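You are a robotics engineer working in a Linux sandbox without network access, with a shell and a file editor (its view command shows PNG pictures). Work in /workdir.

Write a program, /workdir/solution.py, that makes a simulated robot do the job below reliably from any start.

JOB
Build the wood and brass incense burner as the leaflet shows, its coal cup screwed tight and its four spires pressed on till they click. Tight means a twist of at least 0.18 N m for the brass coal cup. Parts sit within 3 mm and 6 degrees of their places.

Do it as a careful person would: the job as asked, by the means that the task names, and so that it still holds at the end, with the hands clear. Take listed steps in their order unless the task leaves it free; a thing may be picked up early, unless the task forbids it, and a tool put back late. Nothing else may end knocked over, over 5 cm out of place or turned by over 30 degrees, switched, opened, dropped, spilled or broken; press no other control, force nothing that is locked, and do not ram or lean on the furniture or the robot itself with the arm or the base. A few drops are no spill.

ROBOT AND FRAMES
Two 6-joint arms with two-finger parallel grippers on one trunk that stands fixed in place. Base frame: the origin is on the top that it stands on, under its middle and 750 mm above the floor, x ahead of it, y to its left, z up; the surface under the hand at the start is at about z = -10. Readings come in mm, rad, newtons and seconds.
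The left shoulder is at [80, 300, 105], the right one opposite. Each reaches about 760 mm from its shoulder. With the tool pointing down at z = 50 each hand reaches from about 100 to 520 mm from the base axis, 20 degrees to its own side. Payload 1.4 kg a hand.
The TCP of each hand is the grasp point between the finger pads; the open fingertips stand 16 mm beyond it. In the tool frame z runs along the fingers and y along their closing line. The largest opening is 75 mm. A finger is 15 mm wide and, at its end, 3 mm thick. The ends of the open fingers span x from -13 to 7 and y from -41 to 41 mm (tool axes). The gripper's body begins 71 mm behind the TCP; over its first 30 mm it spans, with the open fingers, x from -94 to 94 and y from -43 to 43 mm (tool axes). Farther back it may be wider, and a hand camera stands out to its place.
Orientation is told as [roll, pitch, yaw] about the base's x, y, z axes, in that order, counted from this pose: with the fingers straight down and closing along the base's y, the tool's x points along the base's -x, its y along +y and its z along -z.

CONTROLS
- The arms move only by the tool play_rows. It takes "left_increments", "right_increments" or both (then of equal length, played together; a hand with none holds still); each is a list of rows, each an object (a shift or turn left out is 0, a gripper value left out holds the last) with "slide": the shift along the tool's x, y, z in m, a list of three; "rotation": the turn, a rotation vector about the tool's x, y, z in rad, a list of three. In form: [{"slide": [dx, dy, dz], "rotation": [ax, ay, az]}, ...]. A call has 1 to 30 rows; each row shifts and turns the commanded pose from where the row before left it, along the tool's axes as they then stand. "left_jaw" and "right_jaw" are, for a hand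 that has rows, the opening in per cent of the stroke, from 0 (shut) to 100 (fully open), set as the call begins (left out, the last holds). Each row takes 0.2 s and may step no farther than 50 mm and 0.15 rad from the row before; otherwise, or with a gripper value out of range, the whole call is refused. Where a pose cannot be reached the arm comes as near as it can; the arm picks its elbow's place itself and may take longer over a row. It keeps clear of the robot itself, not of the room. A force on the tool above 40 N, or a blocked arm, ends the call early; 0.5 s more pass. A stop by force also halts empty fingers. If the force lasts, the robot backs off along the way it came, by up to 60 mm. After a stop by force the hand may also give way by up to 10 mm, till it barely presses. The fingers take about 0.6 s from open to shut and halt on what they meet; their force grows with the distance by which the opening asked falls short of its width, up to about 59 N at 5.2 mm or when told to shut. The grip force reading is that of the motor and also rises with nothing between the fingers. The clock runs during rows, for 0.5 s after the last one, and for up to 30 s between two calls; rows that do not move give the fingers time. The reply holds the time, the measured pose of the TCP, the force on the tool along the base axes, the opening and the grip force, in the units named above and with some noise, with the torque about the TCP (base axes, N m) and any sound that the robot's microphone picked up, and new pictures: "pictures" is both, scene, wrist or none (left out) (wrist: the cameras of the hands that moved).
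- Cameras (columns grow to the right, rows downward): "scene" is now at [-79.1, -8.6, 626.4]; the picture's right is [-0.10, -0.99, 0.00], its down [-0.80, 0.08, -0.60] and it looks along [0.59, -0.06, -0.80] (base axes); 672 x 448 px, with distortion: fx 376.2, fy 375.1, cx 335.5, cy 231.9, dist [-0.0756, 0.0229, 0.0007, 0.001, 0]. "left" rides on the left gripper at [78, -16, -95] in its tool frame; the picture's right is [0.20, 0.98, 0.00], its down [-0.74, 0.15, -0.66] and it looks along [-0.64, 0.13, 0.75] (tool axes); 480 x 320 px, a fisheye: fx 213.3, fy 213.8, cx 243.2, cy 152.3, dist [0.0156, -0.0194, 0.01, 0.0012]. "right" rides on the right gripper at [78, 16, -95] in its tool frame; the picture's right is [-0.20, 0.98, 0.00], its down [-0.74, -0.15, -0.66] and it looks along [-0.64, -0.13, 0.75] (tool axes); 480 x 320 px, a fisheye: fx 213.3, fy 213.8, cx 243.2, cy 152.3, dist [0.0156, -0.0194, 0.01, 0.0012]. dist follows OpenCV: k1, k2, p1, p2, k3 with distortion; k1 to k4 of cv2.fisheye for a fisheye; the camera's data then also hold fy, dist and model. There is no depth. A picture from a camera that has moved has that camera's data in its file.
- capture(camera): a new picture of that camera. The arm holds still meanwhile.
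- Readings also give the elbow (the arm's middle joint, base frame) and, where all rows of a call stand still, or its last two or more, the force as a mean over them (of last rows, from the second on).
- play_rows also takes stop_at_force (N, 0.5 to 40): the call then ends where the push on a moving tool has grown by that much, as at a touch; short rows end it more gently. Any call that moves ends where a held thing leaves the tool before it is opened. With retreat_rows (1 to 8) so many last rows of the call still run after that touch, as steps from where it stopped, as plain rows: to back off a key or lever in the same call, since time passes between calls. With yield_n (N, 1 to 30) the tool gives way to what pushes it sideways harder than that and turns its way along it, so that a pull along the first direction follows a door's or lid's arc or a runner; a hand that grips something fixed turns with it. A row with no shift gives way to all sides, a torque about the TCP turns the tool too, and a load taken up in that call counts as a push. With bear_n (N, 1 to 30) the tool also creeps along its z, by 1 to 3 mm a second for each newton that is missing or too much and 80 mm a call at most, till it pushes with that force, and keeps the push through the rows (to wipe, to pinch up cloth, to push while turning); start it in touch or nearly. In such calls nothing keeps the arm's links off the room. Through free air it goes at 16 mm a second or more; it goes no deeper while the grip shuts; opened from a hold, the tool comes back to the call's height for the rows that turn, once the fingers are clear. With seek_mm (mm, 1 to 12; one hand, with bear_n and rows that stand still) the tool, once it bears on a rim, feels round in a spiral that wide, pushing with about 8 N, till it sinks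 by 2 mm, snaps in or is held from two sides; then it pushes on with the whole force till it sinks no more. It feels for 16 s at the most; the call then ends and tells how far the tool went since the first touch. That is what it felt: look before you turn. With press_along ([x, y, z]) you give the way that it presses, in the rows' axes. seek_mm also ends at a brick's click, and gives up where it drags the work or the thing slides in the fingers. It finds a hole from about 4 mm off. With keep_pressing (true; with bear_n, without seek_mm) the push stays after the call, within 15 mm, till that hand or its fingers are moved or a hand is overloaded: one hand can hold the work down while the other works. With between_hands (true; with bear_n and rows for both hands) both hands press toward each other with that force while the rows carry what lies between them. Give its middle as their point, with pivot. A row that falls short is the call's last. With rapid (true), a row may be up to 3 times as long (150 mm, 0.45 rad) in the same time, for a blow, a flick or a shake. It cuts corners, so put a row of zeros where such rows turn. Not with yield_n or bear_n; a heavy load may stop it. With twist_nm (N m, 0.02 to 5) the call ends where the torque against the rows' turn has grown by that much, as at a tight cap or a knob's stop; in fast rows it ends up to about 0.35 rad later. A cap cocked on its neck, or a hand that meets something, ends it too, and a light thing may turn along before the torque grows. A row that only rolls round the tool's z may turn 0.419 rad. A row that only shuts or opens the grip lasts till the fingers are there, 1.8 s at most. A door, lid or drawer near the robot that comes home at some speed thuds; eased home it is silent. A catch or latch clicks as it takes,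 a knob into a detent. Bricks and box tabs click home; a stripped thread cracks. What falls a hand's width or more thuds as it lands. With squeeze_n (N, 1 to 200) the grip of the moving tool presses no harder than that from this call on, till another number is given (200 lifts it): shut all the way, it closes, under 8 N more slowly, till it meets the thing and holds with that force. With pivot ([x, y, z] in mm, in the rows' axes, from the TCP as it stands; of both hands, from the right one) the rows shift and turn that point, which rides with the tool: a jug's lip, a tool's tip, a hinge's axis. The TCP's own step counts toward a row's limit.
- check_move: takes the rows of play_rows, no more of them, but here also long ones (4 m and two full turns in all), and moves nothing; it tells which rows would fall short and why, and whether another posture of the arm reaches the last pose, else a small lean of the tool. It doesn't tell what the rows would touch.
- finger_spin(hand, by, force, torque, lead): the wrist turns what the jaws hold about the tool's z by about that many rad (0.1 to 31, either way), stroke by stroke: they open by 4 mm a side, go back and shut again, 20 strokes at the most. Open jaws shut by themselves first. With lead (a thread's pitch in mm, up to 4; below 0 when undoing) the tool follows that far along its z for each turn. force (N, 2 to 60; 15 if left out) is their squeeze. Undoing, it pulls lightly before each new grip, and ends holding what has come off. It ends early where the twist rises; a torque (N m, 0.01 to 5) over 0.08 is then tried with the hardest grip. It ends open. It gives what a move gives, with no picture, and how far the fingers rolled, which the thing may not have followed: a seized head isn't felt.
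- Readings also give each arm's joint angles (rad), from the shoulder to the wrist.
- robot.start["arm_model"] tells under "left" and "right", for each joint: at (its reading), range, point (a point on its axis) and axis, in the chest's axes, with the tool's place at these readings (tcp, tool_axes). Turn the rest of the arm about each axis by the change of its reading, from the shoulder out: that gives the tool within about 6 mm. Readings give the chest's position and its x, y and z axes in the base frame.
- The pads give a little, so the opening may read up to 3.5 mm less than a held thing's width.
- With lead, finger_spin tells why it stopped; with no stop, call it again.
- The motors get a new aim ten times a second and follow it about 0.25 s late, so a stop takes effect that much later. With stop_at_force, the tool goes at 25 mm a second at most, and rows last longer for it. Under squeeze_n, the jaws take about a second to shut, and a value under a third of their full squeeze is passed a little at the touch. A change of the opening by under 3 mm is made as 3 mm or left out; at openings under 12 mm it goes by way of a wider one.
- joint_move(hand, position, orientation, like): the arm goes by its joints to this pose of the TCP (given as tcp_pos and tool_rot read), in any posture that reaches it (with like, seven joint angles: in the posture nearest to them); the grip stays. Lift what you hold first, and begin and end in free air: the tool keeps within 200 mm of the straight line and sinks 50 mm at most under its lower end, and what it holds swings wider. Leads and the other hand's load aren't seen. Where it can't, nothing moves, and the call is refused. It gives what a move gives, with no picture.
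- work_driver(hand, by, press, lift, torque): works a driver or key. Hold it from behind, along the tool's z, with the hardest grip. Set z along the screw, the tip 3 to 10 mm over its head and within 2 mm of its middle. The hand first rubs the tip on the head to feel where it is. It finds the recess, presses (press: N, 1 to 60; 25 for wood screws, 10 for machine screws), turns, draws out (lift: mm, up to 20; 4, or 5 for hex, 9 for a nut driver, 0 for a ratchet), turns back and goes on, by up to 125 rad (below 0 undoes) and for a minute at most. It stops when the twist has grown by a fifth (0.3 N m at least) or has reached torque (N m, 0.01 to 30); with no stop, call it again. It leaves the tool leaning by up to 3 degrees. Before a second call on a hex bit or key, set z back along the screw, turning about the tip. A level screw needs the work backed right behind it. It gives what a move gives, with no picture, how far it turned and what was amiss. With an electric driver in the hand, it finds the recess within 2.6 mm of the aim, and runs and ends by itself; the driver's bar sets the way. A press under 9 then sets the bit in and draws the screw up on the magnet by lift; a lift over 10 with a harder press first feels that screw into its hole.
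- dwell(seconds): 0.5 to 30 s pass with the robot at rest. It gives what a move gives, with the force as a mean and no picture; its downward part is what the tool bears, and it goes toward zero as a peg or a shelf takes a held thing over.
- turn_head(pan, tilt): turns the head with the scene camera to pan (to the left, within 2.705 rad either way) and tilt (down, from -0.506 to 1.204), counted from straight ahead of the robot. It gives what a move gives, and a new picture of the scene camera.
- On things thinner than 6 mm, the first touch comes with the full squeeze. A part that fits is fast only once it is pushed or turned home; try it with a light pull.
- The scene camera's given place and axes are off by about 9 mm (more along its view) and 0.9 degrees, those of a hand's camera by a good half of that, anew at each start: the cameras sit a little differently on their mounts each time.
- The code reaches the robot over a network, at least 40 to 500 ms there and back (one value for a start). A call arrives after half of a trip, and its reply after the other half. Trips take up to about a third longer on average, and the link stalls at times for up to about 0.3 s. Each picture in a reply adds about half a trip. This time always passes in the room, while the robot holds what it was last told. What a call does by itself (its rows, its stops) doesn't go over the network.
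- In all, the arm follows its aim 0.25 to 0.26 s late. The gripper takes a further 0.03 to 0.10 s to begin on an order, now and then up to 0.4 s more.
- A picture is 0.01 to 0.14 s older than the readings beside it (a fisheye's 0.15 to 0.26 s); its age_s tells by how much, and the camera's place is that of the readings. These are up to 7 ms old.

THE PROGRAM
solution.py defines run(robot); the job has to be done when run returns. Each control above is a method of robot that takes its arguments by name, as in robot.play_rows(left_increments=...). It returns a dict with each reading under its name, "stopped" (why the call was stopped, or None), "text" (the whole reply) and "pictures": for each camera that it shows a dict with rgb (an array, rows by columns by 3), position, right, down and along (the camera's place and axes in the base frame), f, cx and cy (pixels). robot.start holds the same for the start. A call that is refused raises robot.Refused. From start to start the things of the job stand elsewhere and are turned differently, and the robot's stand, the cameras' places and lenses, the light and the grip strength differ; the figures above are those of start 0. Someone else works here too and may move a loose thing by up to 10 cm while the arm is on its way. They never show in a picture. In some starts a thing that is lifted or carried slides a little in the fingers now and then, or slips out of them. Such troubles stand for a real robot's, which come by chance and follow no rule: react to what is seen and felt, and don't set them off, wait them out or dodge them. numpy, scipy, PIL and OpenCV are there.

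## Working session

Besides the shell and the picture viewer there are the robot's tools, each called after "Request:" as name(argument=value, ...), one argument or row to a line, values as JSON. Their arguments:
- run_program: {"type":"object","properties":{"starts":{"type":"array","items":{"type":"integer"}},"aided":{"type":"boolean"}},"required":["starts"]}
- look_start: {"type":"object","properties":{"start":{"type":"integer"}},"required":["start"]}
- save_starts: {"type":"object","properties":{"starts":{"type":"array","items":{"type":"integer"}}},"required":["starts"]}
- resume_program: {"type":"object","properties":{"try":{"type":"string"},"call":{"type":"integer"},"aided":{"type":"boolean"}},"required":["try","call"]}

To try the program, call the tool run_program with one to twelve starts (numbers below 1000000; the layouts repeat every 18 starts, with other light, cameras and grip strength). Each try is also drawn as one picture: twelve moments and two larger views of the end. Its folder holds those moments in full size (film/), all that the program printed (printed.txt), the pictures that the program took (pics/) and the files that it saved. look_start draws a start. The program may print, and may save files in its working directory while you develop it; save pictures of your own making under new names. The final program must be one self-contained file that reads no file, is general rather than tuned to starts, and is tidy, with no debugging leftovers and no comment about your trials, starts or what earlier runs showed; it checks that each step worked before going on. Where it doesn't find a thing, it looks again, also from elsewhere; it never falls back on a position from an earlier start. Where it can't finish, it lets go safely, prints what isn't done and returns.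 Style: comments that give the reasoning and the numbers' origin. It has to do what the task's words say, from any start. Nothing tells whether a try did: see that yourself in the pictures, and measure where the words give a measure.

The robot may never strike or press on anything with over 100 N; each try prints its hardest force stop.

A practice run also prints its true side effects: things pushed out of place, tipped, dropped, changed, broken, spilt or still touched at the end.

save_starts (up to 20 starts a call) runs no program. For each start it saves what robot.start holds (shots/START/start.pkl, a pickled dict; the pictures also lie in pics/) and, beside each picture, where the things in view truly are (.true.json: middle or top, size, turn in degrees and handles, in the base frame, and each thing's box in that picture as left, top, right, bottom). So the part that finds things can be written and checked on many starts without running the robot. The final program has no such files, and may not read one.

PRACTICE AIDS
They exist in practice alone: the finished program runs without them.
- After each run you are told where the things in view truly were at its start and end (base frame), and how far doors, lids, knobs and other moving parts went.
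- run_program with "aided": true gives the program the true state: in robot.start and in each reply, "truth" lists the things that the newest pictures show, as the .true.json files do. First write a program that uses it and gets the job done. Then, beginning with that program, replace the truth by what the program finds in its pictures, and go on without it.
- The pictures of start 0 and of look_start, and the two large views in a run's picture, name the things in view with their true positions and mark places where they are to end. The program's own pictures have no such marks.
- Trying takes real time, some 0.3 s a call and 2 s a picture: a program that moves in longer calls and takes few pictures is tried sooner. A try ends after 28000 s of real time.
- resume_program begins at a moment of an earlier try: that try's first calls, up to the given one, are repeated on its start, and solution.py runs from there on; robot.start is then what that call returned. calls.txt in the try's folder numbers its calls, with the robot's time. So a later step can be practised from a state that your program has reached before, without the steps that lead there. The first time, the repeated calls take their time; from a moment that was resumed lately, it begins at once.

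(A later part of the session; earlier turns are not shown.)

```bash
cd /workdir && cat src/f_belief.py src/h_world.py
```

```text
# --------------------------------------------------------------------------------------
# What is where. Arms and cameras are off by far more than the fits allow, so one Kalman
# filter estimates their errors together with the poses of all things.
# --------------------------------------------------------------------------------------

def variances(shifts, degrees):
    """The covariance of a small motion, from its standard deviations."""
    return np.diag(np.r_[np.ones(3) * shifts, np.ones(3) * degrees * DEG] ** 2)


def restated(spread, frame):
    """The covariance of a pose's small motion, restated for that of its parent."""
    return adjoint(frame) @ spread @ adjoint(frame).T


class Belief:
    """The joint covariance of the errors of all frames."""

    def __init__(self):
        self.frames, self.cov = [], np.zeros((0, 0))

    def add(self, frame, spread):
        self.frames.append(frame)
        self.cov = np.pad(self.cov, (0, len(spread)))
        frame.slot = slice(len(self.cov) - len(spread), len(self.cov))
        self.cov[frame.slot, frame.slot] = spread

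    def slopes(self, a, b):
        """The small motion of frame b, as seen from a, that each error gives."""
        return adjoint(inverse(b.pose)) @ (b.slopes() - a.slopes())

    def spread(self, a, b):
        slopes = self.slopes(a, b)
        return slopes @ self.cov @ slopes.T

    def chain(self, a, b):
        """The frames whose errors change the pose of b as seen from a."""
        slopes = self.slopes(a, b)
        return {frame for frame in self.frames if abs(slopes[:, frame.slot]).max() > 1e-6}

    def slack(self, frames):
        """What mishaps to these frames would add to the covariance."""
        return block_diag(*[frame.slack * (frame in frames) for frame in self.frames])

    def learn(self, a, b, found, after, noise):
        """Take in a fit of b's pose seen from a, which narrowed spread + noise down to after."""
        illusion = np.zeros(6)  # the share of the surprise that is put down to the fit itself
        for _ in range(3):  # the slopes change a little as the frames move
            slopes = self.slopes(a, b)
            before = slopes @ self.cov @ slopes.T + noise
            gain = self.cov @ slopes.T @ inverse(before)
            surprise = motion(nudged(a.sees(b), illusion), found)
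            illusion += noise @ inverse(before) @ surprise
            for frame in self.frames:
                frame.correct(gain[frame.slot] @ surprise)
        self.cov -= gain @ (before - after) @ gain.T
        self.cov = (self.cov + self.cov.T) / 2

    def tie(self, a, b, misses):
        """Take in that misses(b's pose seen from a), in standard deviations, are about zero."""
        values = np.array([misses(nudged(a.sees(b), step)) for step in 1e-5 * np.eye(7, 6)])
        slopes = (values[:6] - values[6]).T / 1e-5 @ self.slopes(a, b)
        gain = self.cov @ slopes.T @ inverse(slopes @ self.cov @ slopes.T + np.eye(len(slopes)))
        for frame in self.frames:
            frame.correct(-gain[frame.slot] @ values[6])
        self.cov -= gain @ slopes @ self.cov


class Frame:
    """An uncertain pose that rides on its parent, if it has one.

    Its slack is the covariance of a mishap that may have moved it unnoticed."""

    def __init__(self, belief, parent, local, spread):
        self.belief, self.parent, self.local, self.slack = belief, parent, local, 0 * spread
        belief.add(self, spread)

    @property
    def pose(self):
        return self.parent.pose @ self.local if self.parent else self.local

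    def rides_on(self, other):
        return self is other or bool(self.parent) and self.parent.rides_on(other)

    def sees(self, other):
        return inverse(self.pose) @ other.pose

    def own_slopes(self):
        return adjoint(self.pose)

    def slopes(self):
        """Its small motion about the base's origin for each error of the belief."""
        slopes = self.parent.slopes() if self.parent else np.zeros((6, len(self.belief.cov)))
        slopes[:, self.slot] = self.own_slopes()
        return slopes

    def correct(self, error):
        self.local = nudged(self.local, error)

    def loosen(self, spread):
        self.belief.cov[self.slot, self.slot] += spread

    def put(self, parent, local, spread):
        """Forget where it was."""
        self.parent, self.local = parent, local
        self.belief.cov[self.slot] = self.belief.cov[:, self.slot] = 0
        self.loosen(spread)

    def attach(self, parent):
        """From now on it rides on another frame, with all the doubt that lies between them."""
        change = np.eye(len(self.belief.cov))
        change[self.slot] = self.belief.slopes(parent, self)
        self.belief.cov = change @ self.belief.cov @ change.T
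        self.parent, self.local = parent, parent.sees(self)


class Linkage(Frame):
    """An arm's end on its stand. Each joint is off its reading by a fixed offset, by a sag
    that grows with the lever of the hand's weight, and by play that changes as it moves."""

    OFFSET = np.array([1.5, 1.5, 1.5, 2.5, 2.5, 2.5]) * DEG
    SAG = np.array([0.01, 0.6, 0.6, 1.0, 1.0, 0.01]) * DEG  # for 300 mm of lever
    PLAY = np.array([0.12, 0.12, 0.12, 0.22, 0.22, 0.22]) * DEG

    def __init__(self, belief, arm):
        self.arm, self.errors = arm, np.zeros((3, 6))
        self.angles = arm.solve(arm.read)
        stand = Frame(belief, None, pose(arm.base), variances(4, [1, 1, 0.01]))
        spread = np.diag(np.r_[self.OFFSET, self.SAG, self.PLAY] ** 2)
        super().__init__(belief, stand, shifted(arm.read, -arm.base), spread)
        self.slack = np.diag(np.r_[2 * self.PLAY, np.zeros(6), 2 * self.PLAY] ** 2)

    def levers(self, angles):
        *links, tool = self.arm.chain(angles)
        weight = apply(tool, [-44, 0, -120])  # the gripper's motor
        return np.stack([np.cross(link[..., :3, joint[0]], weight - link[..., :3, 3])[..., 2]
                         for link, joint in zip(links, JOINTS)], -1) / 300

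    def bend(self, angles):
        """What the joints truly stand at, beyond these readings."""
        offset, sag, play = self.errors
        return offset + sag * self.levers(angles) + play

    def own_slopes(self):
        joints = (adjoint(self.parent.pose @ pose(self.local[:3, 3]))
                  @ self.arm.jacobian(self.angles + self.bend(self.angles)))
        return np.hstack([joints, joints * self.levers(self.angles), joints])

    def correct(self, error):
        self.errors += error.reshape(3, 6)
        self.local = shifted(self.arm.chain(self.angles + self.bend(self.angles))[-1], -self.arm.base)

    def follow(self):
        """Take in the arm's new reading. The farther it went, the less is known of its play."""
        angles = self.arm.solve(self.arm.read)
        kept = np.exp(-norm(angles - self.angles) / 0.25)
        self.angles, cov = angles, self.belief.cov
        play = slice(self.slot.stop - 6, self.slot.stop)
        cov[play] *= kept
        cov[:, play] *= kept
        cov[play, play] += np.diag((1 - kept ** 2) * self.PLAY ** 2)
        self.errors[2] *= kept
        self.correct(np.zeros(18))


class Thing(Frame):
    """A thing of some kind. It has no parent as long as its place is not known."""

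    def __init__(self, belief, kind):
        super().__init__(belief, None, pose(), variances(1, 1))
        self.kind, self.fitted = kind, False
        self.upset = False  # whether it may lie in another way than the usual one
        self.misses = []  # the places where a close look did not show it

    @property
    def known(self):
        return self.parent.known if isinstance(self.parent, Thing) else bool(self.parent)

    @property
    def middle(self):
        return apply(self.pose, self.kind.body.middle)

    def level(self, shift, degrees, unevenness=0.01):
        """The covariance of its sliding and turning on a level face."""
        return restated(variances([shift, shift, unevenness], [unevenness, unevenness, degrees]),
                        inverse(self.pose) @ pose(self.middle))

    def lose(self):
        """Its place is no longer known. The last one is kept, to begin the search with."""
        self.parent, self.local, self.fitted = None, self.pose, False

    def restate(self, change):
        """Take it to lie another way round, with the same doubts about its place."""
        slopes = np.eye(len(self.belief.cov))
        slopes[self.slot, self.slot] = adjoint(inverse(change))
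        self.belief.cov = slopes @ self.belief.cov @ slopes.T
        self.local, self.slack = self.local @ change, restated(self.slack, inverse(change))


# --------------------------------------------------------------------------------------
# The table with all that is on it: looking at it, and keeping clear of it.
# --------------------------------------------------------------------------------------

SEEN = 0.45  # a thing is taken as seen when this share of its edges lies where it should


class World:
    """The link to the robot, and all that is known of it and of the things."""

    def __init__(self, robot):
        self.robot, self.reply = robot, robot.start
        self.belief = Belief()
        # The top lies up to a centimetre under the base's origin.
        self.table = Frame(self.belief, None, pose(-5 * UP), variances([0.01, 0.01, 4], 0.01))
        self.hands = [Hand(self, self.belief, 'left', 1), Hand(self, self.belief, 'right', -1)]
        self.neck = Frame(self.belief, None, pose(), variances(0, 0))
        self.eye = Frame(self.belief, self.neck, pose(), variances([6, 6, 12], 0.8))
        self.stock = [Thing(self.belief, kind) for kind in
                      [LEAFLET, FOOT, HEAD, HOLDER, TIN, CUP, DOME, SPINDLE] + [PILLAR, SPIRE] * 4]
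        self.heard = ''
        self.setbacks, self.dice = 0, np.random.default_rng(0)
        self.daring = 0  # how much of the margin to the robot's own body is given up
        for hand in self.hands:
            self.see_fingers(hand, View(robot.start['pictures'][hand.name]))

    @property
    def things(self):
        return [thing for thing in self.stock if thing.known]

    def all(self, kind):
        return [thing for thing in self.stock if thing.kind is kind]

    def call(self, control, **arguments):
        try:
            self.reply = getattr(self.robot, control)(**arguments)
        except self.robot.Refused as refusal:
            raise Mishap(f'{control} was refused: {refusal}') from refusal
        self.heard += str(self.reply.get('heard') or '')
        for hand in self.hands:
            hand.hear(self.reply)
            hand.linkage.follow()
        return self.reply

    def picture(self, hand=None):
        """A new picture from a hand's camera, or from the scene camera, and that camera."""
        name = hand.name if hand else 'scene'
        view = View(self.robot.capture(camera=name)['pictures'][name])
        if not hand:
            self.neck.local = view.given
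        return view, hand.camera if hand else self.eye

    def see_fingers(self, hand, view):
        """The fingers' outline tells how the camera sits on its mount."""
        noise = variances(0.3, 0.2)
        fit = Fit(view, [(fingers(hand.opening, 3), hand.camera.sees(hand.tool))],
                  self.belief.spread(hand.camera, hand.tool) + noise)
        if fit.quality > SEEN:
            self.belief.learn(hand.camera, hand.tool, fit.frame, fit.spread, noise)

    def scene(self, camera, but=()):
        """All that a camera may have in view, in its frame."""
        eye = inverse(camera.pose)
        scene = [(thing.kind.shape, eye @ thing.pose) for thing in self.things if thing not in but]
        for hand in self.hands:
            middles, radii = hand.balls(hand.linkage.angles)
            count = len(ARM_BALLS) if camera is hand.camera else None
            scene += [(fingers(hand.opening), eye @ hand.tool.pose),
                      (Shape([Balls(middles[:count], radii[:count])]), eye)]
        return scene

    def orient(self, view, camera, thing):
        """Which way a lying thing points is hard to tell from afar, so a close look tries others."""
        spread = self.belief.spread(camera, thing) + thing.level(5, 10)
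        scene = self.scene(camera, [thing])

        def quality(change):
            return Fit(view, [(thing.kind.shape, camera.sees(thing) @ change)] + scene,
                       restated(spread, inverse(change))).quality

        present = quality(pose())
        if present < 0.8:
            best = max(inverse(thing.pose) @ about(thing.middle, turn(Z, SPINS)) @ thing.pose, key=quality)
            if quality(best) > max(present + 0.1, 0.6):
                thing.restate(best)

    def see(self, view, camera, thing):
        """Correct the belief by a thing's outline.

        Returns how well it fits, 0 if it is not there, or None if it is hidden."""
        if view.fisheye and thing.parent is self.table and lean(thing.pose) > 20 * DEG:
            self.orient(view, camera, thing)
        start = camera.sees(thing)
        # What a fit cannot know: the model's size is good to 0.3 per cent, which tells as distance.
        middle = thing.kind.body.middle
        noise = variances(0.15, 0.25)
        noise[:3, :3] += np.outer(*[0.003 * (inverse(start)[:3, 3] - middle)] * 2)
        noise = restated(noise, pose(middle))
        scene = [(thing.kind.shape, start)] + self.scene(camera, [thing])
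        tight = self.belief.spread(camera, thing) + noise
        # What is fitted, or shown by other things in this picture to be in place, has not moved.
        doubted = (self.belief.chain(camera, thing) - view.confirmed
                   - {other for other in self.stock if other.fitted})
        slack, slopes = self.belief.slack(doubted), self.belief.slopes(camera, thing)
        fit, loose = Fit(view, scene, tight), Fit(view, scene, tight + slopes @ slack @ slopes.T)
        if (loose.quality > max(SEEN, fit.quality - 0.03)
                and loose.evidence(loose.prior) > loose.evidence(tight) + 5):
            fit = loose
        if fit.quality <= SEEN or fit.surprise() > 40:
            return 0 if fit.visible() else None
        self.belief.cov += slack * (fit is loose)
        self.belief.learn(camera, thing, fit.frame, fit.spread, noise)
        view.confirmed |= doubted | {thing}
        return fit.quality

    def look(self, hand, things):
        """Take a picture and look for these things in it, in their order. Returns those seen."""
        view, camera = self.picture(hand)
        return [thing for thing in things if self.see(view, camera, thing)]

    def around(self, place, reach):
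        """The things near a place, the large ones, which fix the camera's pose best, first."""
        near = [thing for thing in self.things if thing.kind not in (LEAFLET, TIN)
                and norm(thing.middle - place) < reach + thing.kind.body.extent]
        return sorted(near, key=lambda thing: -thing.kind.body.extent)

    def gaps(self, points, but=()):
        """How far points are from the nearest thing."""
        gaps = np.full(points.shape[:-1], float(NEAR))
        for thing in self.things:
            if thing not in but:
                local = apply(inverse(thing.pose), points)
                for body in thing.kind.shape.bodies:
                    gaps = np.minimum(gaps, body.distance(local))
        return gaps

    def clearance(self, hand, postures, opening, but=(), skin=None):
        """How near the arm, and the skin of what it holds, come to anything in each posture."""
        middles, radii = hand.balls(postures, opening, skin)
        bulky = len(hand.cover)
        heights = middles[..., 2] - self.table.pose[2, 3]
        # Fingers and load may all but touch the table.
        heights[..., bulky:] += 14 * (heights[..., bulky:] - radii[bulky:] + 1.5)
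        gaps = np.minimum(heights, self.gaps(middles, but))
        other = self.hands[hand is self.hands[0]]
        for middle, radius in zip(*other.balls(PARKED)):
            gaps[..., :bulky] = np.minimum(gaps[..., :bulky],
                                           norm(middles[..., :bulky, :] - middle) - radius - 20)
        return np.minimum((gaps - radii).min(-1), hand.leeway(postures, opening) + self.daring)

    def stops(self, hand, end):
        """Postures by which a way may leave its end: over it, round about, and drawn in."""
        shifts = np.vstack([np.outer([40, 80, 130, 190, 260], UP),
                            self.dice.normal(UP, 0.8, (40, 3)) * np.linspace(20, 140, 40)[:, None]])
        raised = np.clip(hand.solve(shifted(hand.chain(end)[-1], shifts)),
                         np.minimum(end, LOWEST + 0.1), np.maximum(end, HIGHEST - 0.06))
        return np.vstack([raised, [end[0], -0.25, 1.4, 1.3, 0, 0], [end[0], *PARKED[1:]]])

    def route(self, hand, goal, opening):
        """Postures that lead to a goal high over the things, by the shortest way that is clear."""
        ends = np.array([hand.solve(hand.command), goal])
        skin = apply(hand.held.local, hand.held.kind.skin) if hand.held else None
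        places = hand.chain(ends)[-1][:, :3, 3]
        tight = self.clearance(hand, ends, opening, [hand.held], skin)

        def risk(postures):
            """The cost of coming within 30 mm of things, or within 110 mm of the table, where
            one may have been moved to. Less is asked near the way's ends."""
            tools = hand.chain(postures)[-1]
            offsets = tools[:, None, :3, 3] - places
            gaps = self.clearance(hand, postures, opening, [hand.held], skin)
            wish = np.minimum(30, (tight + 0.25 * norm(offsets)).min(1))
            low = apply(tools, [[0, 0, 16]] if skin is None else skin)[..., 2].min(1)
            sunk = np.minimum(110, 0.8 * norm(offsets[..., :2]).min(1)) - low
            return np.where(gaps < np.minimum(wish - 3, wish / 3), np.inf,
                            np.maximum(wish - gaps - 2, 0) / 4 + np.maximum(sunk, 0) / 20)

        stops = np.vstack([ends] + [self.stops(hand, end) for end in ends])
        lengths, risks = norm(stops[:, None] - stops) + 0.15, risk(stops)
        # A leg is checked in full only once it is part of the way that seems best.
        costs, checked = lengths + np.maximum(risks[:, None], risks), set()
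        while True:
            totals, onward = dijkstra(costs, indices=1, return_predecessors=True)
            if np.isinf(totals[0]):
                raise Mishap(f'there is no clear way for the {hand.name} arm')
            way = [0]
            while way[-1] != 1:
                way.append(onward[way[-1]])
            legs = set(zip(way, way[1:])) - checked
            if not legs:
                return stops[way[1:]]
            for a, b in legs:
                leg = np.linspace(stops[a], stops[b], int(lengths[a, b] / 0.035))
                costs[a, b] = costs[b, a] = lengths[a, b] + risk(leg).max()
            checked |= legs

    def travel(self, hand, goal, opening=None):
        """Go to a posture through free air, with the other arm out of the way."""
        other = self.hands[hand is self.hands[0]]
        if goal is not PARKED:
            self.park(other)
        for _ in range(3):
            way = self.route(hand, goal, max(hand.opening, opening or 0))
            trouble = hand.play(hand.sweep(way, *((30, 0.11) if hand.held else ())), opening, 1)
            if not trouble:
                return hand.anchor()
            if self.reply['stopped']:  # a row that merely fell short is worth another try
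                break
        raise Mishap(f'the {hand.name} arm stopped: {trouble}')

    def park(self, hand):
        if not hand.parked():
            self.travel(hand, PARKED)
```

```bash
cd /workdir && cat src/i_search.py src/k_survey.py
```

```text
# --------------------------------------------------------------------------------------
# Search: finding things on the table by their colours and silhouettes.
# --------------------------------------------------------------------------------------

# A tint is the pair of logarithms of red over green and green over blue. The table's stays
# under 0.12, in shadow too. Each material's points its own way, within these degrees.
HUES = {RED: (-5, 14), WOOD: (-30, 38), BEECH: (54, 58), BRASS: (65, 82)}
Sighting = collections.namedtuple('Sighting', 'score thing frame')


class Search:
    """Goes over one picture for the things whose places are not known."""

    def __init__(self, world, view, camera):
        self.world, self.view, self.camera = world, view, camera
        tint = -np.diff(np.log(view.colour + 0.04))
        self.hue, self.depth = bearing(tint) / DEG, norm(tint)
        self.mask()

    def mask(self):
        """Make the maps to match against. What arms or known things cover has no say in them."""
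        grid = np.mgrid[:self.view.size[0]:2, :self.view.size[1]:2].T + 0.5
        pixels = grid.reshape(-1, 2)
        owner = trace(self.world.scene(self.camera), self.view.rays(pixels))[2]
        free = ((owner < 0) & self.view.shows(pixels, 0)).reshape(grid.shape[:2])
        self.free = cv2.erode(cv2.resize(free.astype(np.float32), self.view.size), None)
        # Dark wood pales where it shines, and the table has light stains: light needs more tint.
        light = self.view.colour[..., 1]
        self.coloured = (self.free * (abs(self.hue - 25) < 75)
                         * np.clip(self.depth / 0.12 / (0.3 + light) - 1, 0, 1))
        self.bare = self.free * (self.depth < 0.2) * (light > DARK)
        # A pixel votes 1 for its own material and about 0 for another. The table votes -1,
        # but a grey that is too dark for it may be sheen on wood, and abstains.
        pale = (self.free - self.coloured) * np.clip((light - 0.3) / 0.15, 0, 1)
        self.votes = {}
        for material, hues in HUES.items():
            likeness = np.exp(-((self.hue - np.clip(self.hue, *hues)) / 11) ** 2)
            self.votes[material] = self.coloured * (1.1 * likeness - 0.1) - pale

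    def pixels(self, points):
        """Where points, given in the table's frame, appear."""
        return self.view.pixels(apply(self.camera.sees(self.world.table), points))

    @staticmethod
    def read(image, pixels):
        return cv2.remap(image.astype(np.float32), pixels.astype(np.float32), None, cv2.INTER_LINEAR)

    def patches(self, image, height, radius, count=8):
        """The places in reach where a map, laid flat at a height, has a patch of some size."""
        x, y = np.mgrid[-200:900:4, -900:900:4]
        places = np.stack([x, y, np.full(x.shape, height)], -1)
        flat, bare = (self.read(each, self.pixels(places)) for each in (image, self.bare))
        peaks = cv2.GaussianBlur(flat, (0, 0), radius / 6) - cv2.GaussianBlur(flat, (0, 0), radius / 3)
        found = ((peaks == ndimage.maximum_filter(peaks, 7)) & (peaks > 0.05)
                 & (cv2.GaussianBlur(bare, (0, 0), radius / 2) > 0.25)
                 & (np.hypot(x - 60, abs(y) - 300) < 750))
        return places[found][np.argsort(-peaks[found])[:count]]

    def find_leaflet(self, leaflet):
        """Its pictures are darker than the paper 45 mm to either side of each. It has to be
        found before the parts, or they might be taken for them."""
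        best, most = None, 0.17
        offsets = np.mgrid[-20:21:5, -20:21:5, :1].reshape(3, -1, 1).transpose(1, 2, 0)
        for place in self.patches(self.coloured, LEAFLET_PRINT[0, 2], 35, 30):
            axes = turn(Z, bearing(place) + np.arange(-150, -29, 3) * DEG)
            frames = (pose(place + offsets, axes) @ pose(-LEAFLET_PRINT[0])).reshape(-1, 4, 4)
            left, *inked, right = (self.read(self.view.colour[..., 2], self.pixels(
                apply(frames, LEAFLET_PRINT + [x, 0, 0]))) for x in (-45, -12, 0, 12, 45))
            scores = np.clip(np.minimum(left, right) - inked, 0, 0.4).mean((0, 2))
            if scores.max() > most:
                best, most = frames[scores.argmax()], scores.max()
        if best is not None:
            self.adopt(leaflet, best)

    def match(self, thing, frame):
        """Slide the silhouette of a thing, with all that it carries, to where it fits best."""
        seen = self.camera.sees(self.world.table) @ frame
        family = [(other.kind, seen @ thing.sees(other)) for other in self.world.stock
                  if other.rides_on(thing)]
        corners = np.vstack([self.view.pixels(apply(at, kind.skin)) for kind, at in family])
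        low, high = corners.min(0), corners.max(0)
        step = max(0.7, (high - low).max() / 32)
        size = ((high - low) / step).astype(int)
        grid = low + step * np.mgrid[-16:size[0] + 17, -16:size[1] + 17].T
        inner = grid[9:-9, 9:-9]
        _, material, owner = (a.reshape(inner.shape[:2]) for a in trace(
            [(kind.shape, at) for kind, at in family], self.view.rays(inner.reshape(-1, 2))))
        gap = ndimage.distance_transform_edt(owner < 0)
        inside, rim = gap == 0, (gap > 1.5 / step) & (gap < 5.5)

        def total(image, where):
            return cv2.matchTemplate(self.read(image, grid), where.astype(np.float32), cv2.TM_CCORR)

        scores = (sum(total(self.votes[m], material == m) for m in np.unique(material[inside]))
                  - total(self.coloured, rim) / 2)
        best = np.unravel_index(scores.argmax(), scores.shape)
        shown = total(self.free, inside)[best]
        # It has to be mostly in view, of the right colours, and mostly surrounded by our table.
        if (shown <= 0.7 * inside.sum() or scores[best] < 0.3 * shown
                or total(self.bare, rim)[best] < 0.55 * rim.sum()):
            return None
        middle = apply(frame, thing.kind.body.middle)
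        eye = self.world.table.sees(self.camera)
        ray = eye[:3, :3] @ self.view.rays([self.pixels(middle) + step * np.subtract(best[::-1], 9)])[0]
        distance = (middle[2] - eye[2, 3]) / ray[2]
        return Sighting(scores[best] * (step * distance / self.view.focal[0]) ** 2, thing,
                        shifted(frame, eye[:3, 3] + distance * ray - middle))

    def sightings(self, thing):
        kind, table, scene = thing.kind, self.camera.sees(self.world.table), self.world.scene(self.camera)
        for rest in kind.rests[:None if thing.upset else 1]:
            headings = SPINS[::2] if rest else SPINS[:6] if kind.body.square else SPINS[:1]
            # A square thing is taken to have turned least, so that its load stays where it is.
            frames = kind.resting(rest, bearing(thing.local[:3, 0]) + headings - 45 * DEG)
            height = apply(frames[0], kind.body.middle)[2]
            for place in self.patches(np.maximum(self.votes[kind.body.material], 0), height,
                                      0.6 * kind.body.extent):
                if not self.view.fisheye and sum(norm((place - at)[:2]) < 25 for at in thing.misses) > 1:
                    continue  # something else looks like it from afar
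                found = [self.match(thing, frame) for frame in shifted(frames, place * [1, 1, 0])]
                # Silhouettes of kindred shapes differ by a tenth, so the edges have a say too.
                for score, _, frame in sorted(filter(None, found), key=lambda s: -s.score)[:3]:
                    spread = restated(variances([4, 4, 0.5], [0.5, 0.5, 10]),
                                      inverse(frame) @ pose(apply(frame, kind.body.middle)))
                    fit = Fit(self.view, [(kind.shape, table @ frame)] + scene, spread)
                    yield Sighting(score * (0.3 + fit.quality) * (1 if rest == kind.rests[0] else 0.8),
                                   thing, frame)

    def find_parts(self):
        """Give each patch to the kind that explains most of it."""
        lost = {thing.kind: thing for thing in self.world.stock
                if not thing.parent and thing.kind is not LEAFLET}
        sightings = [sighting for thing in lost.values() for sighting in self.sightings(thing)]
        count = len(self.world.things)
        for _, like, frame in sorted(sightings, key=lambda sighting: -sighting.score):
            thing = next((thing for thing in self.world.all(like.kind) if not thing.parent), None)
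            # The patch may be taken by now, and each find corrects the camera's pose a little.
            sighting = thing and self.match(thing, frame)
            if sighting:
                self.adopt(thing, sighting.frame)
        if len(self.world.things) > count:  # that may have freed the outline of a neighbour
            self.find_parts()

    def adopt(self, thing, frame):
        """Put a thing on the table where the picture shows it, unless its edges disagree."""
        world, last = self.world, thing.local
        thing.put(world.table, frame, variances(0.15, 0.15))
        thing.loosen(thing.level(50, 30))
        thing.slack = thing.level(10, 8)
        shown, weights = self.camera.sees(thing), np.linalg.cholesky(inverse(thing.level(3, 8, 50))).T
        world.belief.tie(self.camera, thing, lambda seen: weights @ motion(shown, seen))
        if world.see(self.view, self.camera, thing) == 0:
            thing.parent, thing.local = None, last
        self.mask()


# --------------------------------------------------------------------------------------
# Looking round for the things, at the start and whenever one is not where it was.
# --------------------------------------------------------------------------------------

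PANS = (0, 0.75, -0.75)  # with a tilt of 0.95 rad these views cover all that the arms reach
TOUR = [(250, 0)] + [(x, y * side) for side in (1, -1) for x, y in
                     ((450, 130), (250, 280), (430, 450), (220, 560), (0, 520), (80, 130))]


class Survey(World):

    def vacant(self, thing, base, seats):
        """The seats on a base that no other thing of the same kind has taken."""
        taken = [base.sees(other)[:2, 3] for other in self.all(thing.kind)
                 if other.parent is base and other is not thing]
        return [seat for seat in seats if all(norm(seat[:2, 3] - place) > 15 for place in taken)]

    def seat(self, thing, base, seat):
        thing.put(base, seat, variances([0.4, 0.4, 1], 0.3 if thing.kind is PILLAR else 1))
        thing.slack = variances(2, 3)

    def scan(self, hand=None):
        """Take a picture, and look in it for the things whose places are not known."""
        view, camera = self.picture(hand)
        for thing in self.around(camera.pose[:3, 3], 300 if hand else np.inf):
            self.see(view, camera, thing)
        leaflet, = self.all(LEAFLET)
        if not hand and not leaflet.known:
            Search(self, view, camera).find_leaflet(leaflet)
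        Search(self, view, camera).find_parts()
        # What has slipped from the fingers may have dropped into a seat.
        for thing in self.stock:
            if hand and thing.kind in SEATS:
                for kind, seats in [SEATS[thing.kind]] + [(HOLDER, HOLDER_SEATS)] * (thing.kind is PILLAR):
                    base, = self.all(kind)
                    for seat in self.vacant(thing, base, seats):
                        if not thing.parent and base in view.confirmed:
                            self.seat(thing, base, seat)
                            if (self.see(view, camera, thing) or 0) < 0.6:
                                thing.lose()

    def face(self, pan):
        self.call('turn_head', pan=float(pan), tilt=0.95)

    def hover(self, place):
        """Bring a free hand's camera to some 270 mm from a place. Returns that hand."""
        choices = []
        for hand, tilt in itertools.product(self.hands, (-35, -15, 5, 22, 40)):
            tools = (pose(place, turn(Z, SPINS)) @ grip(0 * UP, 0, tilt)
                     @ pose(1.2 * hand.camera.local[:3, 3]))
            costs = awkwardness(self, hand, [tools], None) + (np.inf if hand.held else 0)
            choices.append(Way(costs.min() + max(tilt, 0) / 20, hand=hand, tool=tools[costs.argmin()]))
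        best = cheapest(choices)
        if np.isinf(best.cost):
            raise Mishap('no hand can look there')
        self.travel(best.hand, best.hand.posture(best.tool), 75)
        return best.hand

    def close_views(self, thing):
        """Go through the views nearest at hand, each time giving the hand whose camera has it,
        or None for the scene camera."""
        yield from [hand for hand in self.hands if not hand.parked()] + [None]
        if thing.pose[:2, 3].any():  # it has been seen before: under that place, and on the burner
            burner = [other.middle for other in self.things if other.rides_on(*self.all(FOOT))]
            for place in [thing.middle * [1, 1, 0] + 60 * UP] + sorted(burner, key=UP.dot)[-1:]:
                with contextlib.suppress(Mishap):
                    yield self.hover(place)

    def wide_views(self):
        """Likewise through views of the whole table."""
        for hand in self.hands:
            self.park(hand)
        for pan in PANS:
            yield self.face(pan)
        for hand, swivel in itertools.product(self.hands, (1.0, -0.7)):  # parked arms hide a strip
            with contextlib.suppress(Mishap):
                self.travel(hand, PARKED + swivel * hand.side * np.eye(6)[0])
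                yield self.face(PANS[hand.side])
        for x, y in TOUR:
            with contextlib.suppress(Mishap):
                yield self.hover([x, y, 60])

    def find(self, thing):
        """Look from more and more places till a thing is found, then face the burner again."""
        if thing.known:
            return
        for _ in range(2):
            for hand in itertools.chain(self.close_views(thing), self.wide_views()):
                self.scan(hand)
                if thing.known:
                    return self.face(bearing(self.all(FOOT)[0].middle - self.eye.pose[:3, 3]))
            # It may have been knocked over, or taken for another part: all those are sought anew.
            thing.upset = True
            for other in self.stock:
                if other.parent is self.table and other.kind in SEATS:
                    other.lose()
        raise Failure(f'the {thing.kind.name} cannot be found')

    def take_stock(self):
        for hand in self.hands:
            # Nothing is known yet. Rearing at the shoulder takes a hand up and no farther out.
            hand.play(hand.sweep([hand.solve(hand.command) + [0, -0.5, 0.1, 0, 0, 0]]))
            self.park(hand)
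        (leaflet,), (holder,), (foot,) = map(self.all, (LEAFLET, HOLDER, FOOT))
        for pillar, seat in zip(self.all(PILLAR), HOLDER_SEATS):
            self.seat(pillar, holder, seat)  # each is looked at closely before it is taken
        for pan in PANS:
            if not leaflet.known:
                self.face(pan)
                Search(self, *self.picture()).find_leaflet(leaflet)
        for pan in PANS:
            if len(self.things) < len(self.stock):
                self.face(pan)
                Search(self, *self.picture()).find_parts()
        self.face(bearing(foot.middle - self.eye.pose[:3, 3]))
```

```bash
cd /workdir && cat src/l_job.py
```

```text
# --------------------------------------------------------------------------------------
# The job.
# --------------------------------------------------------------------------------------

# Where a part is tried in turn, in mm along and across the camera's view, if it does not go
# in. The fits forgive 1.5 mm or more, and distance is what a picture tells least well.
PECKS = [(0, 0), (0, 0), (2, 0), (-2, 0), (0, 2), (0, -2), (4, 0), (-4, 0)]


class Job(Survey):

    def take(self, way):
        """Close a hand on a thing in the way that was planned, looking as it comes nearer."""
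        hand, thing = way.hand, way.thing
        if norm(way.end[:3, 3] - thing.pose[:3, 3]) > 1:
            thing.restate(thing.kind.reversal)
        hold = inverse(thing.pose) @ way.tool
        self.travel(hand, hand.posture(backed(way.tool, 50)), wide(thing.kind, hold))
        for distance in (20, 0, None):
            # Brass may melt into what it mirrors. In a seat, or this near, it is felt for.
            if not any(map(thing.rides_on, self.look(hand, self.around(thing.middle, 110)))) and distance is not None:
                self.miss(thing)
            tool = thing.pose @ hold
            if (np.isinf(takings(self, hand, thing, hold, tool[None], 0)[0])
                    or norm(motion(way.tool, tool)[3:]) > 35 * DEG):
                raise Mishap(f'the {thing.kind.name} needs another grip')
            if distance is not None:
                hand.nudge(backed(tool, distance), still=1)
        thing.upset = True
        hand.reach(tool, hand.tip(), (1.2, 1.2, 2))
        self.grasp(hand, thing)

    def miss(self, thing):
        """A close look has not shown a thing. From afar, cup and dome may have been mixed up."""
        if thing.kind is CUP and thing.parent is self.table:
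            self.all(DOME)[0].lose()
        thing.misses.append(thing.middle)
        thing.lose()
        raise Mishap(f'the {thing.kind.name} is not where it was')

    def grasp(self, hand, thing):
        kind = thing.kind
        hand.move(opening=0, still=7)
        if not hand.holds(thing):
            if hand.opening < 5:
                self.miss(thing)
            raise Mishap(f'the fingers closed to {hand.opening} mm on the {kind.name}')
        hand.held, hand.origin = thing, Goal(kind, thing.parent, [thing.local])
        thing.attach(hand.tool)
        # Closing pushes a thing a little; later it may slide or swivel between the pads.
        thing.loosen(hand.slip([0.3, 2, 0.3], [2, 0.6, 2]))
        thing.slack = hand.slip([4, 0.4, 4], [1.5, 10, 1.5])
        if kind is not HEAD:  # the pads bring a round thing's axis midway between them
            self.belief.tie(hand.tool, thing, lambda held: np.array(
                [apply(held, UP * kind.hold)[1] / 0.3, held[1, 2] / (0.7 * DEG)]))

    def lift(self, hand, goal):
        """Raise the held thing straight up, till it is off any peg of its goal."""
        places = (goal.base.sees(hand.held) - goal.seats)[:, :3, 3]
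        rise = max([goal.travel + 12 - z for *aside, z in places if norm(aside) < 12], default=25)
        for left in np.arange(rise, 0, -30):
            hand.nudge(shifted(hand.tool.pose, min(left, 30) * UP), step=5, still=1)
        self.check_hold(hand)

    def check_hold(self, hand, others=()):
        """Look at the held thing, and at others with it. Returns those seen."""
        thing = hand.held
        if not hand.holds(thing):
            raise Mishap(f'the {thing.kind.name} has slipped')
        thing.loosen(hand.slip([0.12, 0.02, 0.2], [0.1, 0.5, 0.1]))
        return self.look(hand, [*others, thing])

    def place(self, hand, goal):
        """Carry the held thing to its best seat and let it down into it. Returns that seat."""
        thing, base = hand.held, goal.base
        costs = puttings(self, hand, thing, inverse(thing.local), goal, 0)
        if np.isinf(costs.min()):
            raise Mishap(f'the {thing.kind.name} cannot reach its place as it is held')
        seat = goal.seats[costs.argmin()]
        others = [other for other in self.around((base.pose @ seat)[:3, 3], 90) if other is not thing]

        def tool(aim, height):
            return base.pose @ shifted(aim, height * UP) @ inverse(thing.local)

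        def height():
            return (base.sees(thing) - seat)[2, 3]

        self.travel(hand, hand.posture(tool(seat, goal.travel + 15)))
        # The scene camera adds the distances that the hand's camera cannot tell well.
        seen = self.check_hold(hand, others) + self.look(None, others + [thing])
        foot, = self.all(FOOT)
        if base is not self.table and not any(other.rides_on(foot) for other in seen):
            self.miss(foot)
        hand.reach(tool(seat, goal.travel + 8), hand.tip(), (1.5, 1.5, 2.5))
        self.check_hold(hand, others)
        # A thing is in once it is nearer to its seat than to the lowest rim that could stop it.
        rim, rims = goal.travel, [goal.travel] + [TENON] * (thing.kind is HEAD)
        sunk = (min(rim, TENON) + THREAD * (thing.kind is CUP)) / 2 + 0.5
        for along, across in PECKS:
            if rim < goal.travel:  # the head is on the rod, and only its turn can be wrong
                aim = spun(seat, (along + across / 2) * 1.5 * DEG)
            else:
                view = seat[:3, 3] - base.sees(hand.camera)[:3, 3]
                aim = shifted(seat, turn(Z, bearing(view)) @ [along, across, 0])
            hand.reach(tool(aim, rim + 4), hand.tip(), (0.6, 0.6, 2))
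            self.lower(hand, goal, aim)
            if height() > sunk - 2:
                thing.loosen(hand.slip([0.1, 0, 0.4], [0.15, 1.4, 0.15]))  # a knock swivels it
                self.check_hold(hand, others)
            if height() < sunk or base is self.table:
                if thing.kind is PILLAR and base is not self.table:
                    self.straighten(hand, base, seat, others)
                return seat
            # That it stands on a rim tells its height, and so its distance from the camera.
            rim = min(rims, key=lambda level: abs(level - height()))
            if abs(rim - height()) < 5:
                self.belief.tie(base, thing, lambda held: ((held - seat)[2:3, 3] - rim) / 0.6)
            hand.exert(shifted(hand.tool.pose, 4 * UP), hand.tip(), 0)
        raise Mishap(f'the {thing.kind.name} does not go into its place')

    def lower(self, hand, goal, aim):
        """Let the held thing down till it bears with 3 N, too little to move or tip anything."""
        thing = hand.held
        floor = 1.5 if thing.kind is PILLAR and goal.base is not self.table else -6
        for _ in range(40):
            *aside, height = (goal.base.sees(thing) - aim)[:3, 3]
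            if -hand.push()[Z] > 3 or height < floor:
                break
            guided = height < goal.travel - 3  # once it is in, its hole knows best where it belongs
            step = np.clip(height - 4 - TENON * (thing.kind is HEAD), 3, 15) if guided else 2.5
            place = [*np.multiply(aside, 0.6 * guided), height - step]
            hand.nudge(goal.base.pose @ shifted(aim, place) @ inverse(thing.local), step / 3 + 0.3,
                       ease=0.5 * (guided or -hand.push()[Z] > 2))

    def straighten(self, hand, base, seat, others):
        """Stand the held pillar upright. At 1.5 degrees it jams in its socket, and would jump
        out when let go."""
        pillar = hand.held
        for _ in range(3):
            # With its end known to be in the socket, the pictures tell its lean by its top.
            pillar.loosen(hand.slip([0.1, 0, 0.4], [0.15, 1.4, 0.15]))
            base.loosen(base.level(0.3, 0.2))  # a push of 1.5 N slides the foot
            hand.linkage.loosen(hand.linkage.slack / 40)
            self.belief.tie(base, pillar, lambda held: (held - seat)[:2, 3] / 0.3)
            self.check_hold(hand, others)
            off = inverse(seat) @ base.sees(pillar)
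            if lean(off) < 0.5 * DEG:
                break
            upright = base.pose @ spun(seat, bearing(off[:3, 0])) @ pose(max(off[2, 3], 1.5) * UP)
            hand.reach(upright @ inverse(pillar.local), 5 * UP, (0.4, 0.4, 2.5))

    def release(self, hand, parent):
        """Leave the held thing on what it now stands on. Tells whether it is then seen there."""
        thing, hand.held = hand.held, None
        thing.attach(parent)
        thing.loosen(variances(1, 1.5))
        thing.slack = variances(4, 6) + thing.level(10, 8) * (parent is self.table)
        return self.let_go(hand, thing)

    def let_go(self, hand, thing):
        """Ease off, open the fingers and draw back. Tells whether the thing is then seen."""
        if norm(hand.push()[:3]) > 2.5:
            hand.exert(hand.tool.pose, hand.tip(), 0.5)
        hand.move(opening=wide(thing.kind, thing.sees(hand.tool)), still=3)
        hand.nudge(backed(hand.tool.pose, 45), still=1)
        near = self.around(thing.middle, 90)
        return thing in self.look(hand, near) or thing in self.look(None, near)

    def screw(self, hand, cup, hold):
        """Turn the cup down its thread, stroke by stroke, till it is tight."""
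        head, foot, seat = cup.parent, cup.parent.parent, cup.local
        point, angle, twist = inverse(hold)[:3, 3], 0, 0
        height = np.clip(apply(cup.sees(hand.tool), point)[2], 0, THREAD)

        def tool(angles):
            return spun(head.pose @ seat, angles) @ pose(max(height, 0) * UP) @ hold

        # A stroke goes as far as the arm can well go round the cup, half a turn at most.
        angles = np.arange(-18, 19) * 10 * DEG
        costs = awkwardness(self, hand, [tool(angles), shifted(tool(angles), 8 * UP)], cup, caution=0)
        runs = ndimage.label((costs < max(2.5, costs[18] + 1)) | (angles == 0))[0]
        low, high = angles[runs == runs[18]][[0, -1]]
        high = min(high, low + np.pi)
        for _ in range(int((THREAD / PITCH + 3) * 2 * np.pi / max(high - low, 0.5))):
            hand.move(opening=0, still=5)
            while angle > low + 5 * DEG:
                step = min((6 if twist > 150 else 22) * DEG, angle - low)
                angle, height = angle - step, height - PITCH * step / (2 * np.pi)
                # The foot stays put against 23 N mm for each newton of its weight and the push.
                hand.exert(tool(angle), point, 14 if twist > 150 else 9)
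                twist = max(hand.load[5], 0.9 * twist)  # single readings dip
                if twist > 360:  # friction alone reads up to 120 N mm, and 180 are asked
                    hand.exert(tool(angle + 15 * DEG), point, 8)  # let the wound-up arm relax
                    if height > 1.5:
                        raise Mishap('the coal cup jams before it is down')
                    return
            hand.exert(tool(angle), point, 0)
            hand.move(opening=75, still=1)
            back = np.linspace(angle, high, int((high - angle) / 0.13) + 2)
            hand.move(hand.chain(hand.posture(tool(back)))[-1], still=1)
            foot.loosen(foot.level(1, 1.5))  # the burner creeps a little with each stroke
            if not (self.look(hand, [head, foot]) or self.look(None, [foot, head])):
                self.miss(foot)
            angle = high
            hand.reach(tool(angle), point, (1.5, 1.5, 2.5))
        raise Mishap('the coal cup does not come tight')

    def press(self, hand, spire, hold):
        """Press the spire down its pin, harder and harder, till it clicks."""
        tool, point = spire.pose @ hold, inverse(hold)[:3, 3]
        for force in range(4, 35, 3):  # push fits take up to about 25 N
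            hand.exert(tool, point, force)
            if self.clicked():
                return hand.exert(tool, point, 2)
        raise Mishap('the spire does not click')

    def clicked(self):
        return 'snap' in self.heard or 'click' in self.heard

    def fasten(self, hand, head, seat):
        """Screw or press on the held thing. It is let go whatever happens, for a pull on it
        might lift the whole burner."""
        thing, hand.held, foot = hand.held, None, head.parent
        hold = thing.sees(hand.tool)
        self.seat(thing, head, spun(seat, bearing((inverse(seat) @ head.sees(thing))[:3, 0])))
        try:
            (self.screw if thing.kind is CUP else self.press)(hand, thing, hold)
            thing.fitted = True
        finally:
            thing.fitted |= thing.kind is SPIRE and self.clicked()
            foot.loosen(foot.level(2, 2.5) if thing.kind is CUP else foot.level(0.5, 0.5))
            self.let_go(hand, thing)

    def pin_for(self, spire, head, pins):
        """Where a spire that stands loosely on a pin is to be pressed on. Upright, it can reach
        any pin, so it leaves its own to the lying ones if they could hardly reach another."""
        pins = sorted(pins, key=lambda pin: norm((head.sees(spire) - pin)[:3, 3]))
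        lying = [other for other in self.all(SPIRE) if other.parent is self.table]
        spire.parent = None  # it is out of the way by then
        gains = [min([8] + [direct_way(self, other, Goal(SPIRE, head, [pin])).cost
                            for other in lying]) for pin in pins]
        spire.parent = head
        costs = [direct_way(self, spire, Goal(SPIRE, head, [pin])).cost for pin in pins]
        return pins[np.argmax(gains - 0.3 * np.array(costs) + 1.5 * np.eye(len(pins))[0])]

    def advance(self, kind):
        """Make the next move with the parts of one kind: into a seat, or else to a better spot."""
        (base,), seats = self.all(SEATS[kind][0]), SEATS[kind][1]
        left = [thing for thing in self.all(kind) if not thing.fitted]
        hand = next((hand for hand in self.hands if hand.held), None)
        left = [hand.held] if hand else [thing for thing in left if thing.parent is base][:1] or left
        seats = self.vacant(left[0], base, seats)
        if kind is PILLAR:  # the far sockets first, while nothing stands before them
            seats = [max(seats, key=lambda seat: norm((base.pose @ seat)[:2, 3]))]
        elif kind is SPIRE and left[0].parent is base:
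            seats = [self.pin_for(left[0], base, seats)]
        goal = Goal(kind, base, seats)
        if not hand:
            self.heard = ''
            if kind in (CUP, SPIRE) and self.sits(left[0], base, seats[0], THREAD + 2):
                way = direct_way(self, left[0], goal)
                if not way.hand:
                    raise Mishap(f'no hand can reach the {kind.name}')
                self.take(way)
                return self.fasten(way.hand, base, seats[0])
            if kind not in (CUP, SPIRE) and self.settled(left[0]):
                return
            way = plan(self, left, goal)
            self.take(way)
            hand = way.hand
            self.lift(hand, goal)
            goal = way.goal
        elif self.setbacks % 2 == 0:  # this grip has failed twice, so it is changed
            goal = self.refuge(hand)
        thing, seat = hand.held, self.place(hand, goal)
        upright = lean(hand.tool.pose) > 120 * DEG  # a level wrist is too soft to press with
        if goal.base is base and (kind is CUP or kind is SPIRE and (upright or self.clicked())):
            return self.fasten(hand, base, seat)
        if not self.release(hand, goal.base) and not (kind is SPIRE and goal.base is base):
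            self.miss(thing)
        if goal.base is base and kind is not SPIRE and not self.settled(thing):
            raise Mishap(f'the {kind.name} does not sit right')

    def settled(self, thing):
        """Count a thing that needs no fastening as fitted if it sits in one of its seats."""
        kind, seats = SEATS[thing.kind]
        thing.fitted = any(self.sits(thing, *self.all(kind), seat, 2) for seat in seats)
        return thing.fitted

    def inspect(self):
        """Make sure that the pillars still stand, for one that jumps out may take others along."""
        foot, = self.all(FOOT)
        verdicts = {thing: [] for thing in self.stock if thing is foot or thing.fitted}
        for hand in self.close_views(foot):
            view, camera = self.picture(hand)
            for thing, verdict in verdicts.items():
                verdict.append(self.see(view, camera, thing))
            if all(map(any, verdicts.values())):
                return
        for thing, verdict in verdicts.items():
            if foot.known and 0 in verdict and not any(verdict):
                thing.lose()

    def sits(self, thing, base, seat, height):
        """Whether a thing is in a seat, with some margin to the 3 mm and 6 degrees allowed."""
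        off = inverse(seat) @ base.sees(thing)
        return (thing.parent is base and norm(off[:2, 3]) < 2.5 and off[2, 3] < height
                and lean(off) < 4.5 * DEG)

    def refuge(self, hand):
        """Where to set the held thing down: back in the seat it came from, or on the table."""
        thing, goals = hand.held, [hand.origin]
        spots = list(free_spots(self, thing))
        if spots:
            goals.insert(hand.origin.base is not self.table, Goal(thing.kind, self.table, spots))
        return min(goals, key=lambda goal: np.isinf(
            puttings(self, hand, thing, inverse(thing.local), goal, 0).min()))

    def disengage(self):
        """After a mishap, get the hands free of whatever they are at."""
        for hand in self.hands:
            thing = hand.held
            if thing and hand.holds(thing):
                kind, seats = SEATS[thing.kind]
                self.lift(hand, Goal(thing.kind, self.all(kind)[0], seats))
            elif not hand.parked():
                if thing:
                    thing.lose()
                hand.held = None
                hand.play(opening=hand.opening + 18, still=5)  # what has fallen comes to rest
                if self.clearance(hand, hand.linkage.angles, hand.opening) < 15:
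                    hand.nudge(backed(hand.tool.pose, 40), still=1)

    def left(self):
        """The parts that are not yet fitted, in the leaflet's order."""
        return [thing for kind in SEATS for thing in self.all(kind) if not thing.fitted]

    def build(self):
        self.take_stock()
        for _ in range(80):  # about 16 moves are needed if all goes well
            left = self.left()
            if not left:
                return
            if self.setbacks > 10:
                break
            try:
                if left[0].kind in (PILLAR, HEAD) and not any(hand.held for hand in self.hands):
                    self.find(*self.all(FOOT))
                    self.inspect()
                for thing in self.all(FOOT) + self.left():  # the later ones so as not to hit them
                    self.find(thing)
                self.advance(self.left()[0].kind)
            except Mishap as mishap:
                print(f'Taking it up anew: {mishap}.')
                self.setbacks += 1
                with contextlib.suppress(Mishap):
                    self.disengage()
            if len(self.left()) < len(left):
                self.setbacks = 0
        raise Failure('too many moves have failed')

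    def withdraw(self):
        """Set down what is still held, and take the hands away."""
        for hand in self.hands:
            with contextlib.suppress(Mishap):
                if hand.held:
                    goal = self.refuge(hand)
                    self.place(hand, goal)
                    self.release(hand, goal.base)
            with contextlib.suppress(Mishap):
                self.park(hand)


def run(robot):
    job = Job(robot)
    try:
        job.build()
        print('The incense burner is built.')
    except Failure as failure:
        left = [thing.kind.name for thing in job.left()]
        print(f'Giving up: {failure}. Not fitted: {", ".join(left)}.')
    job.withdraw()
```

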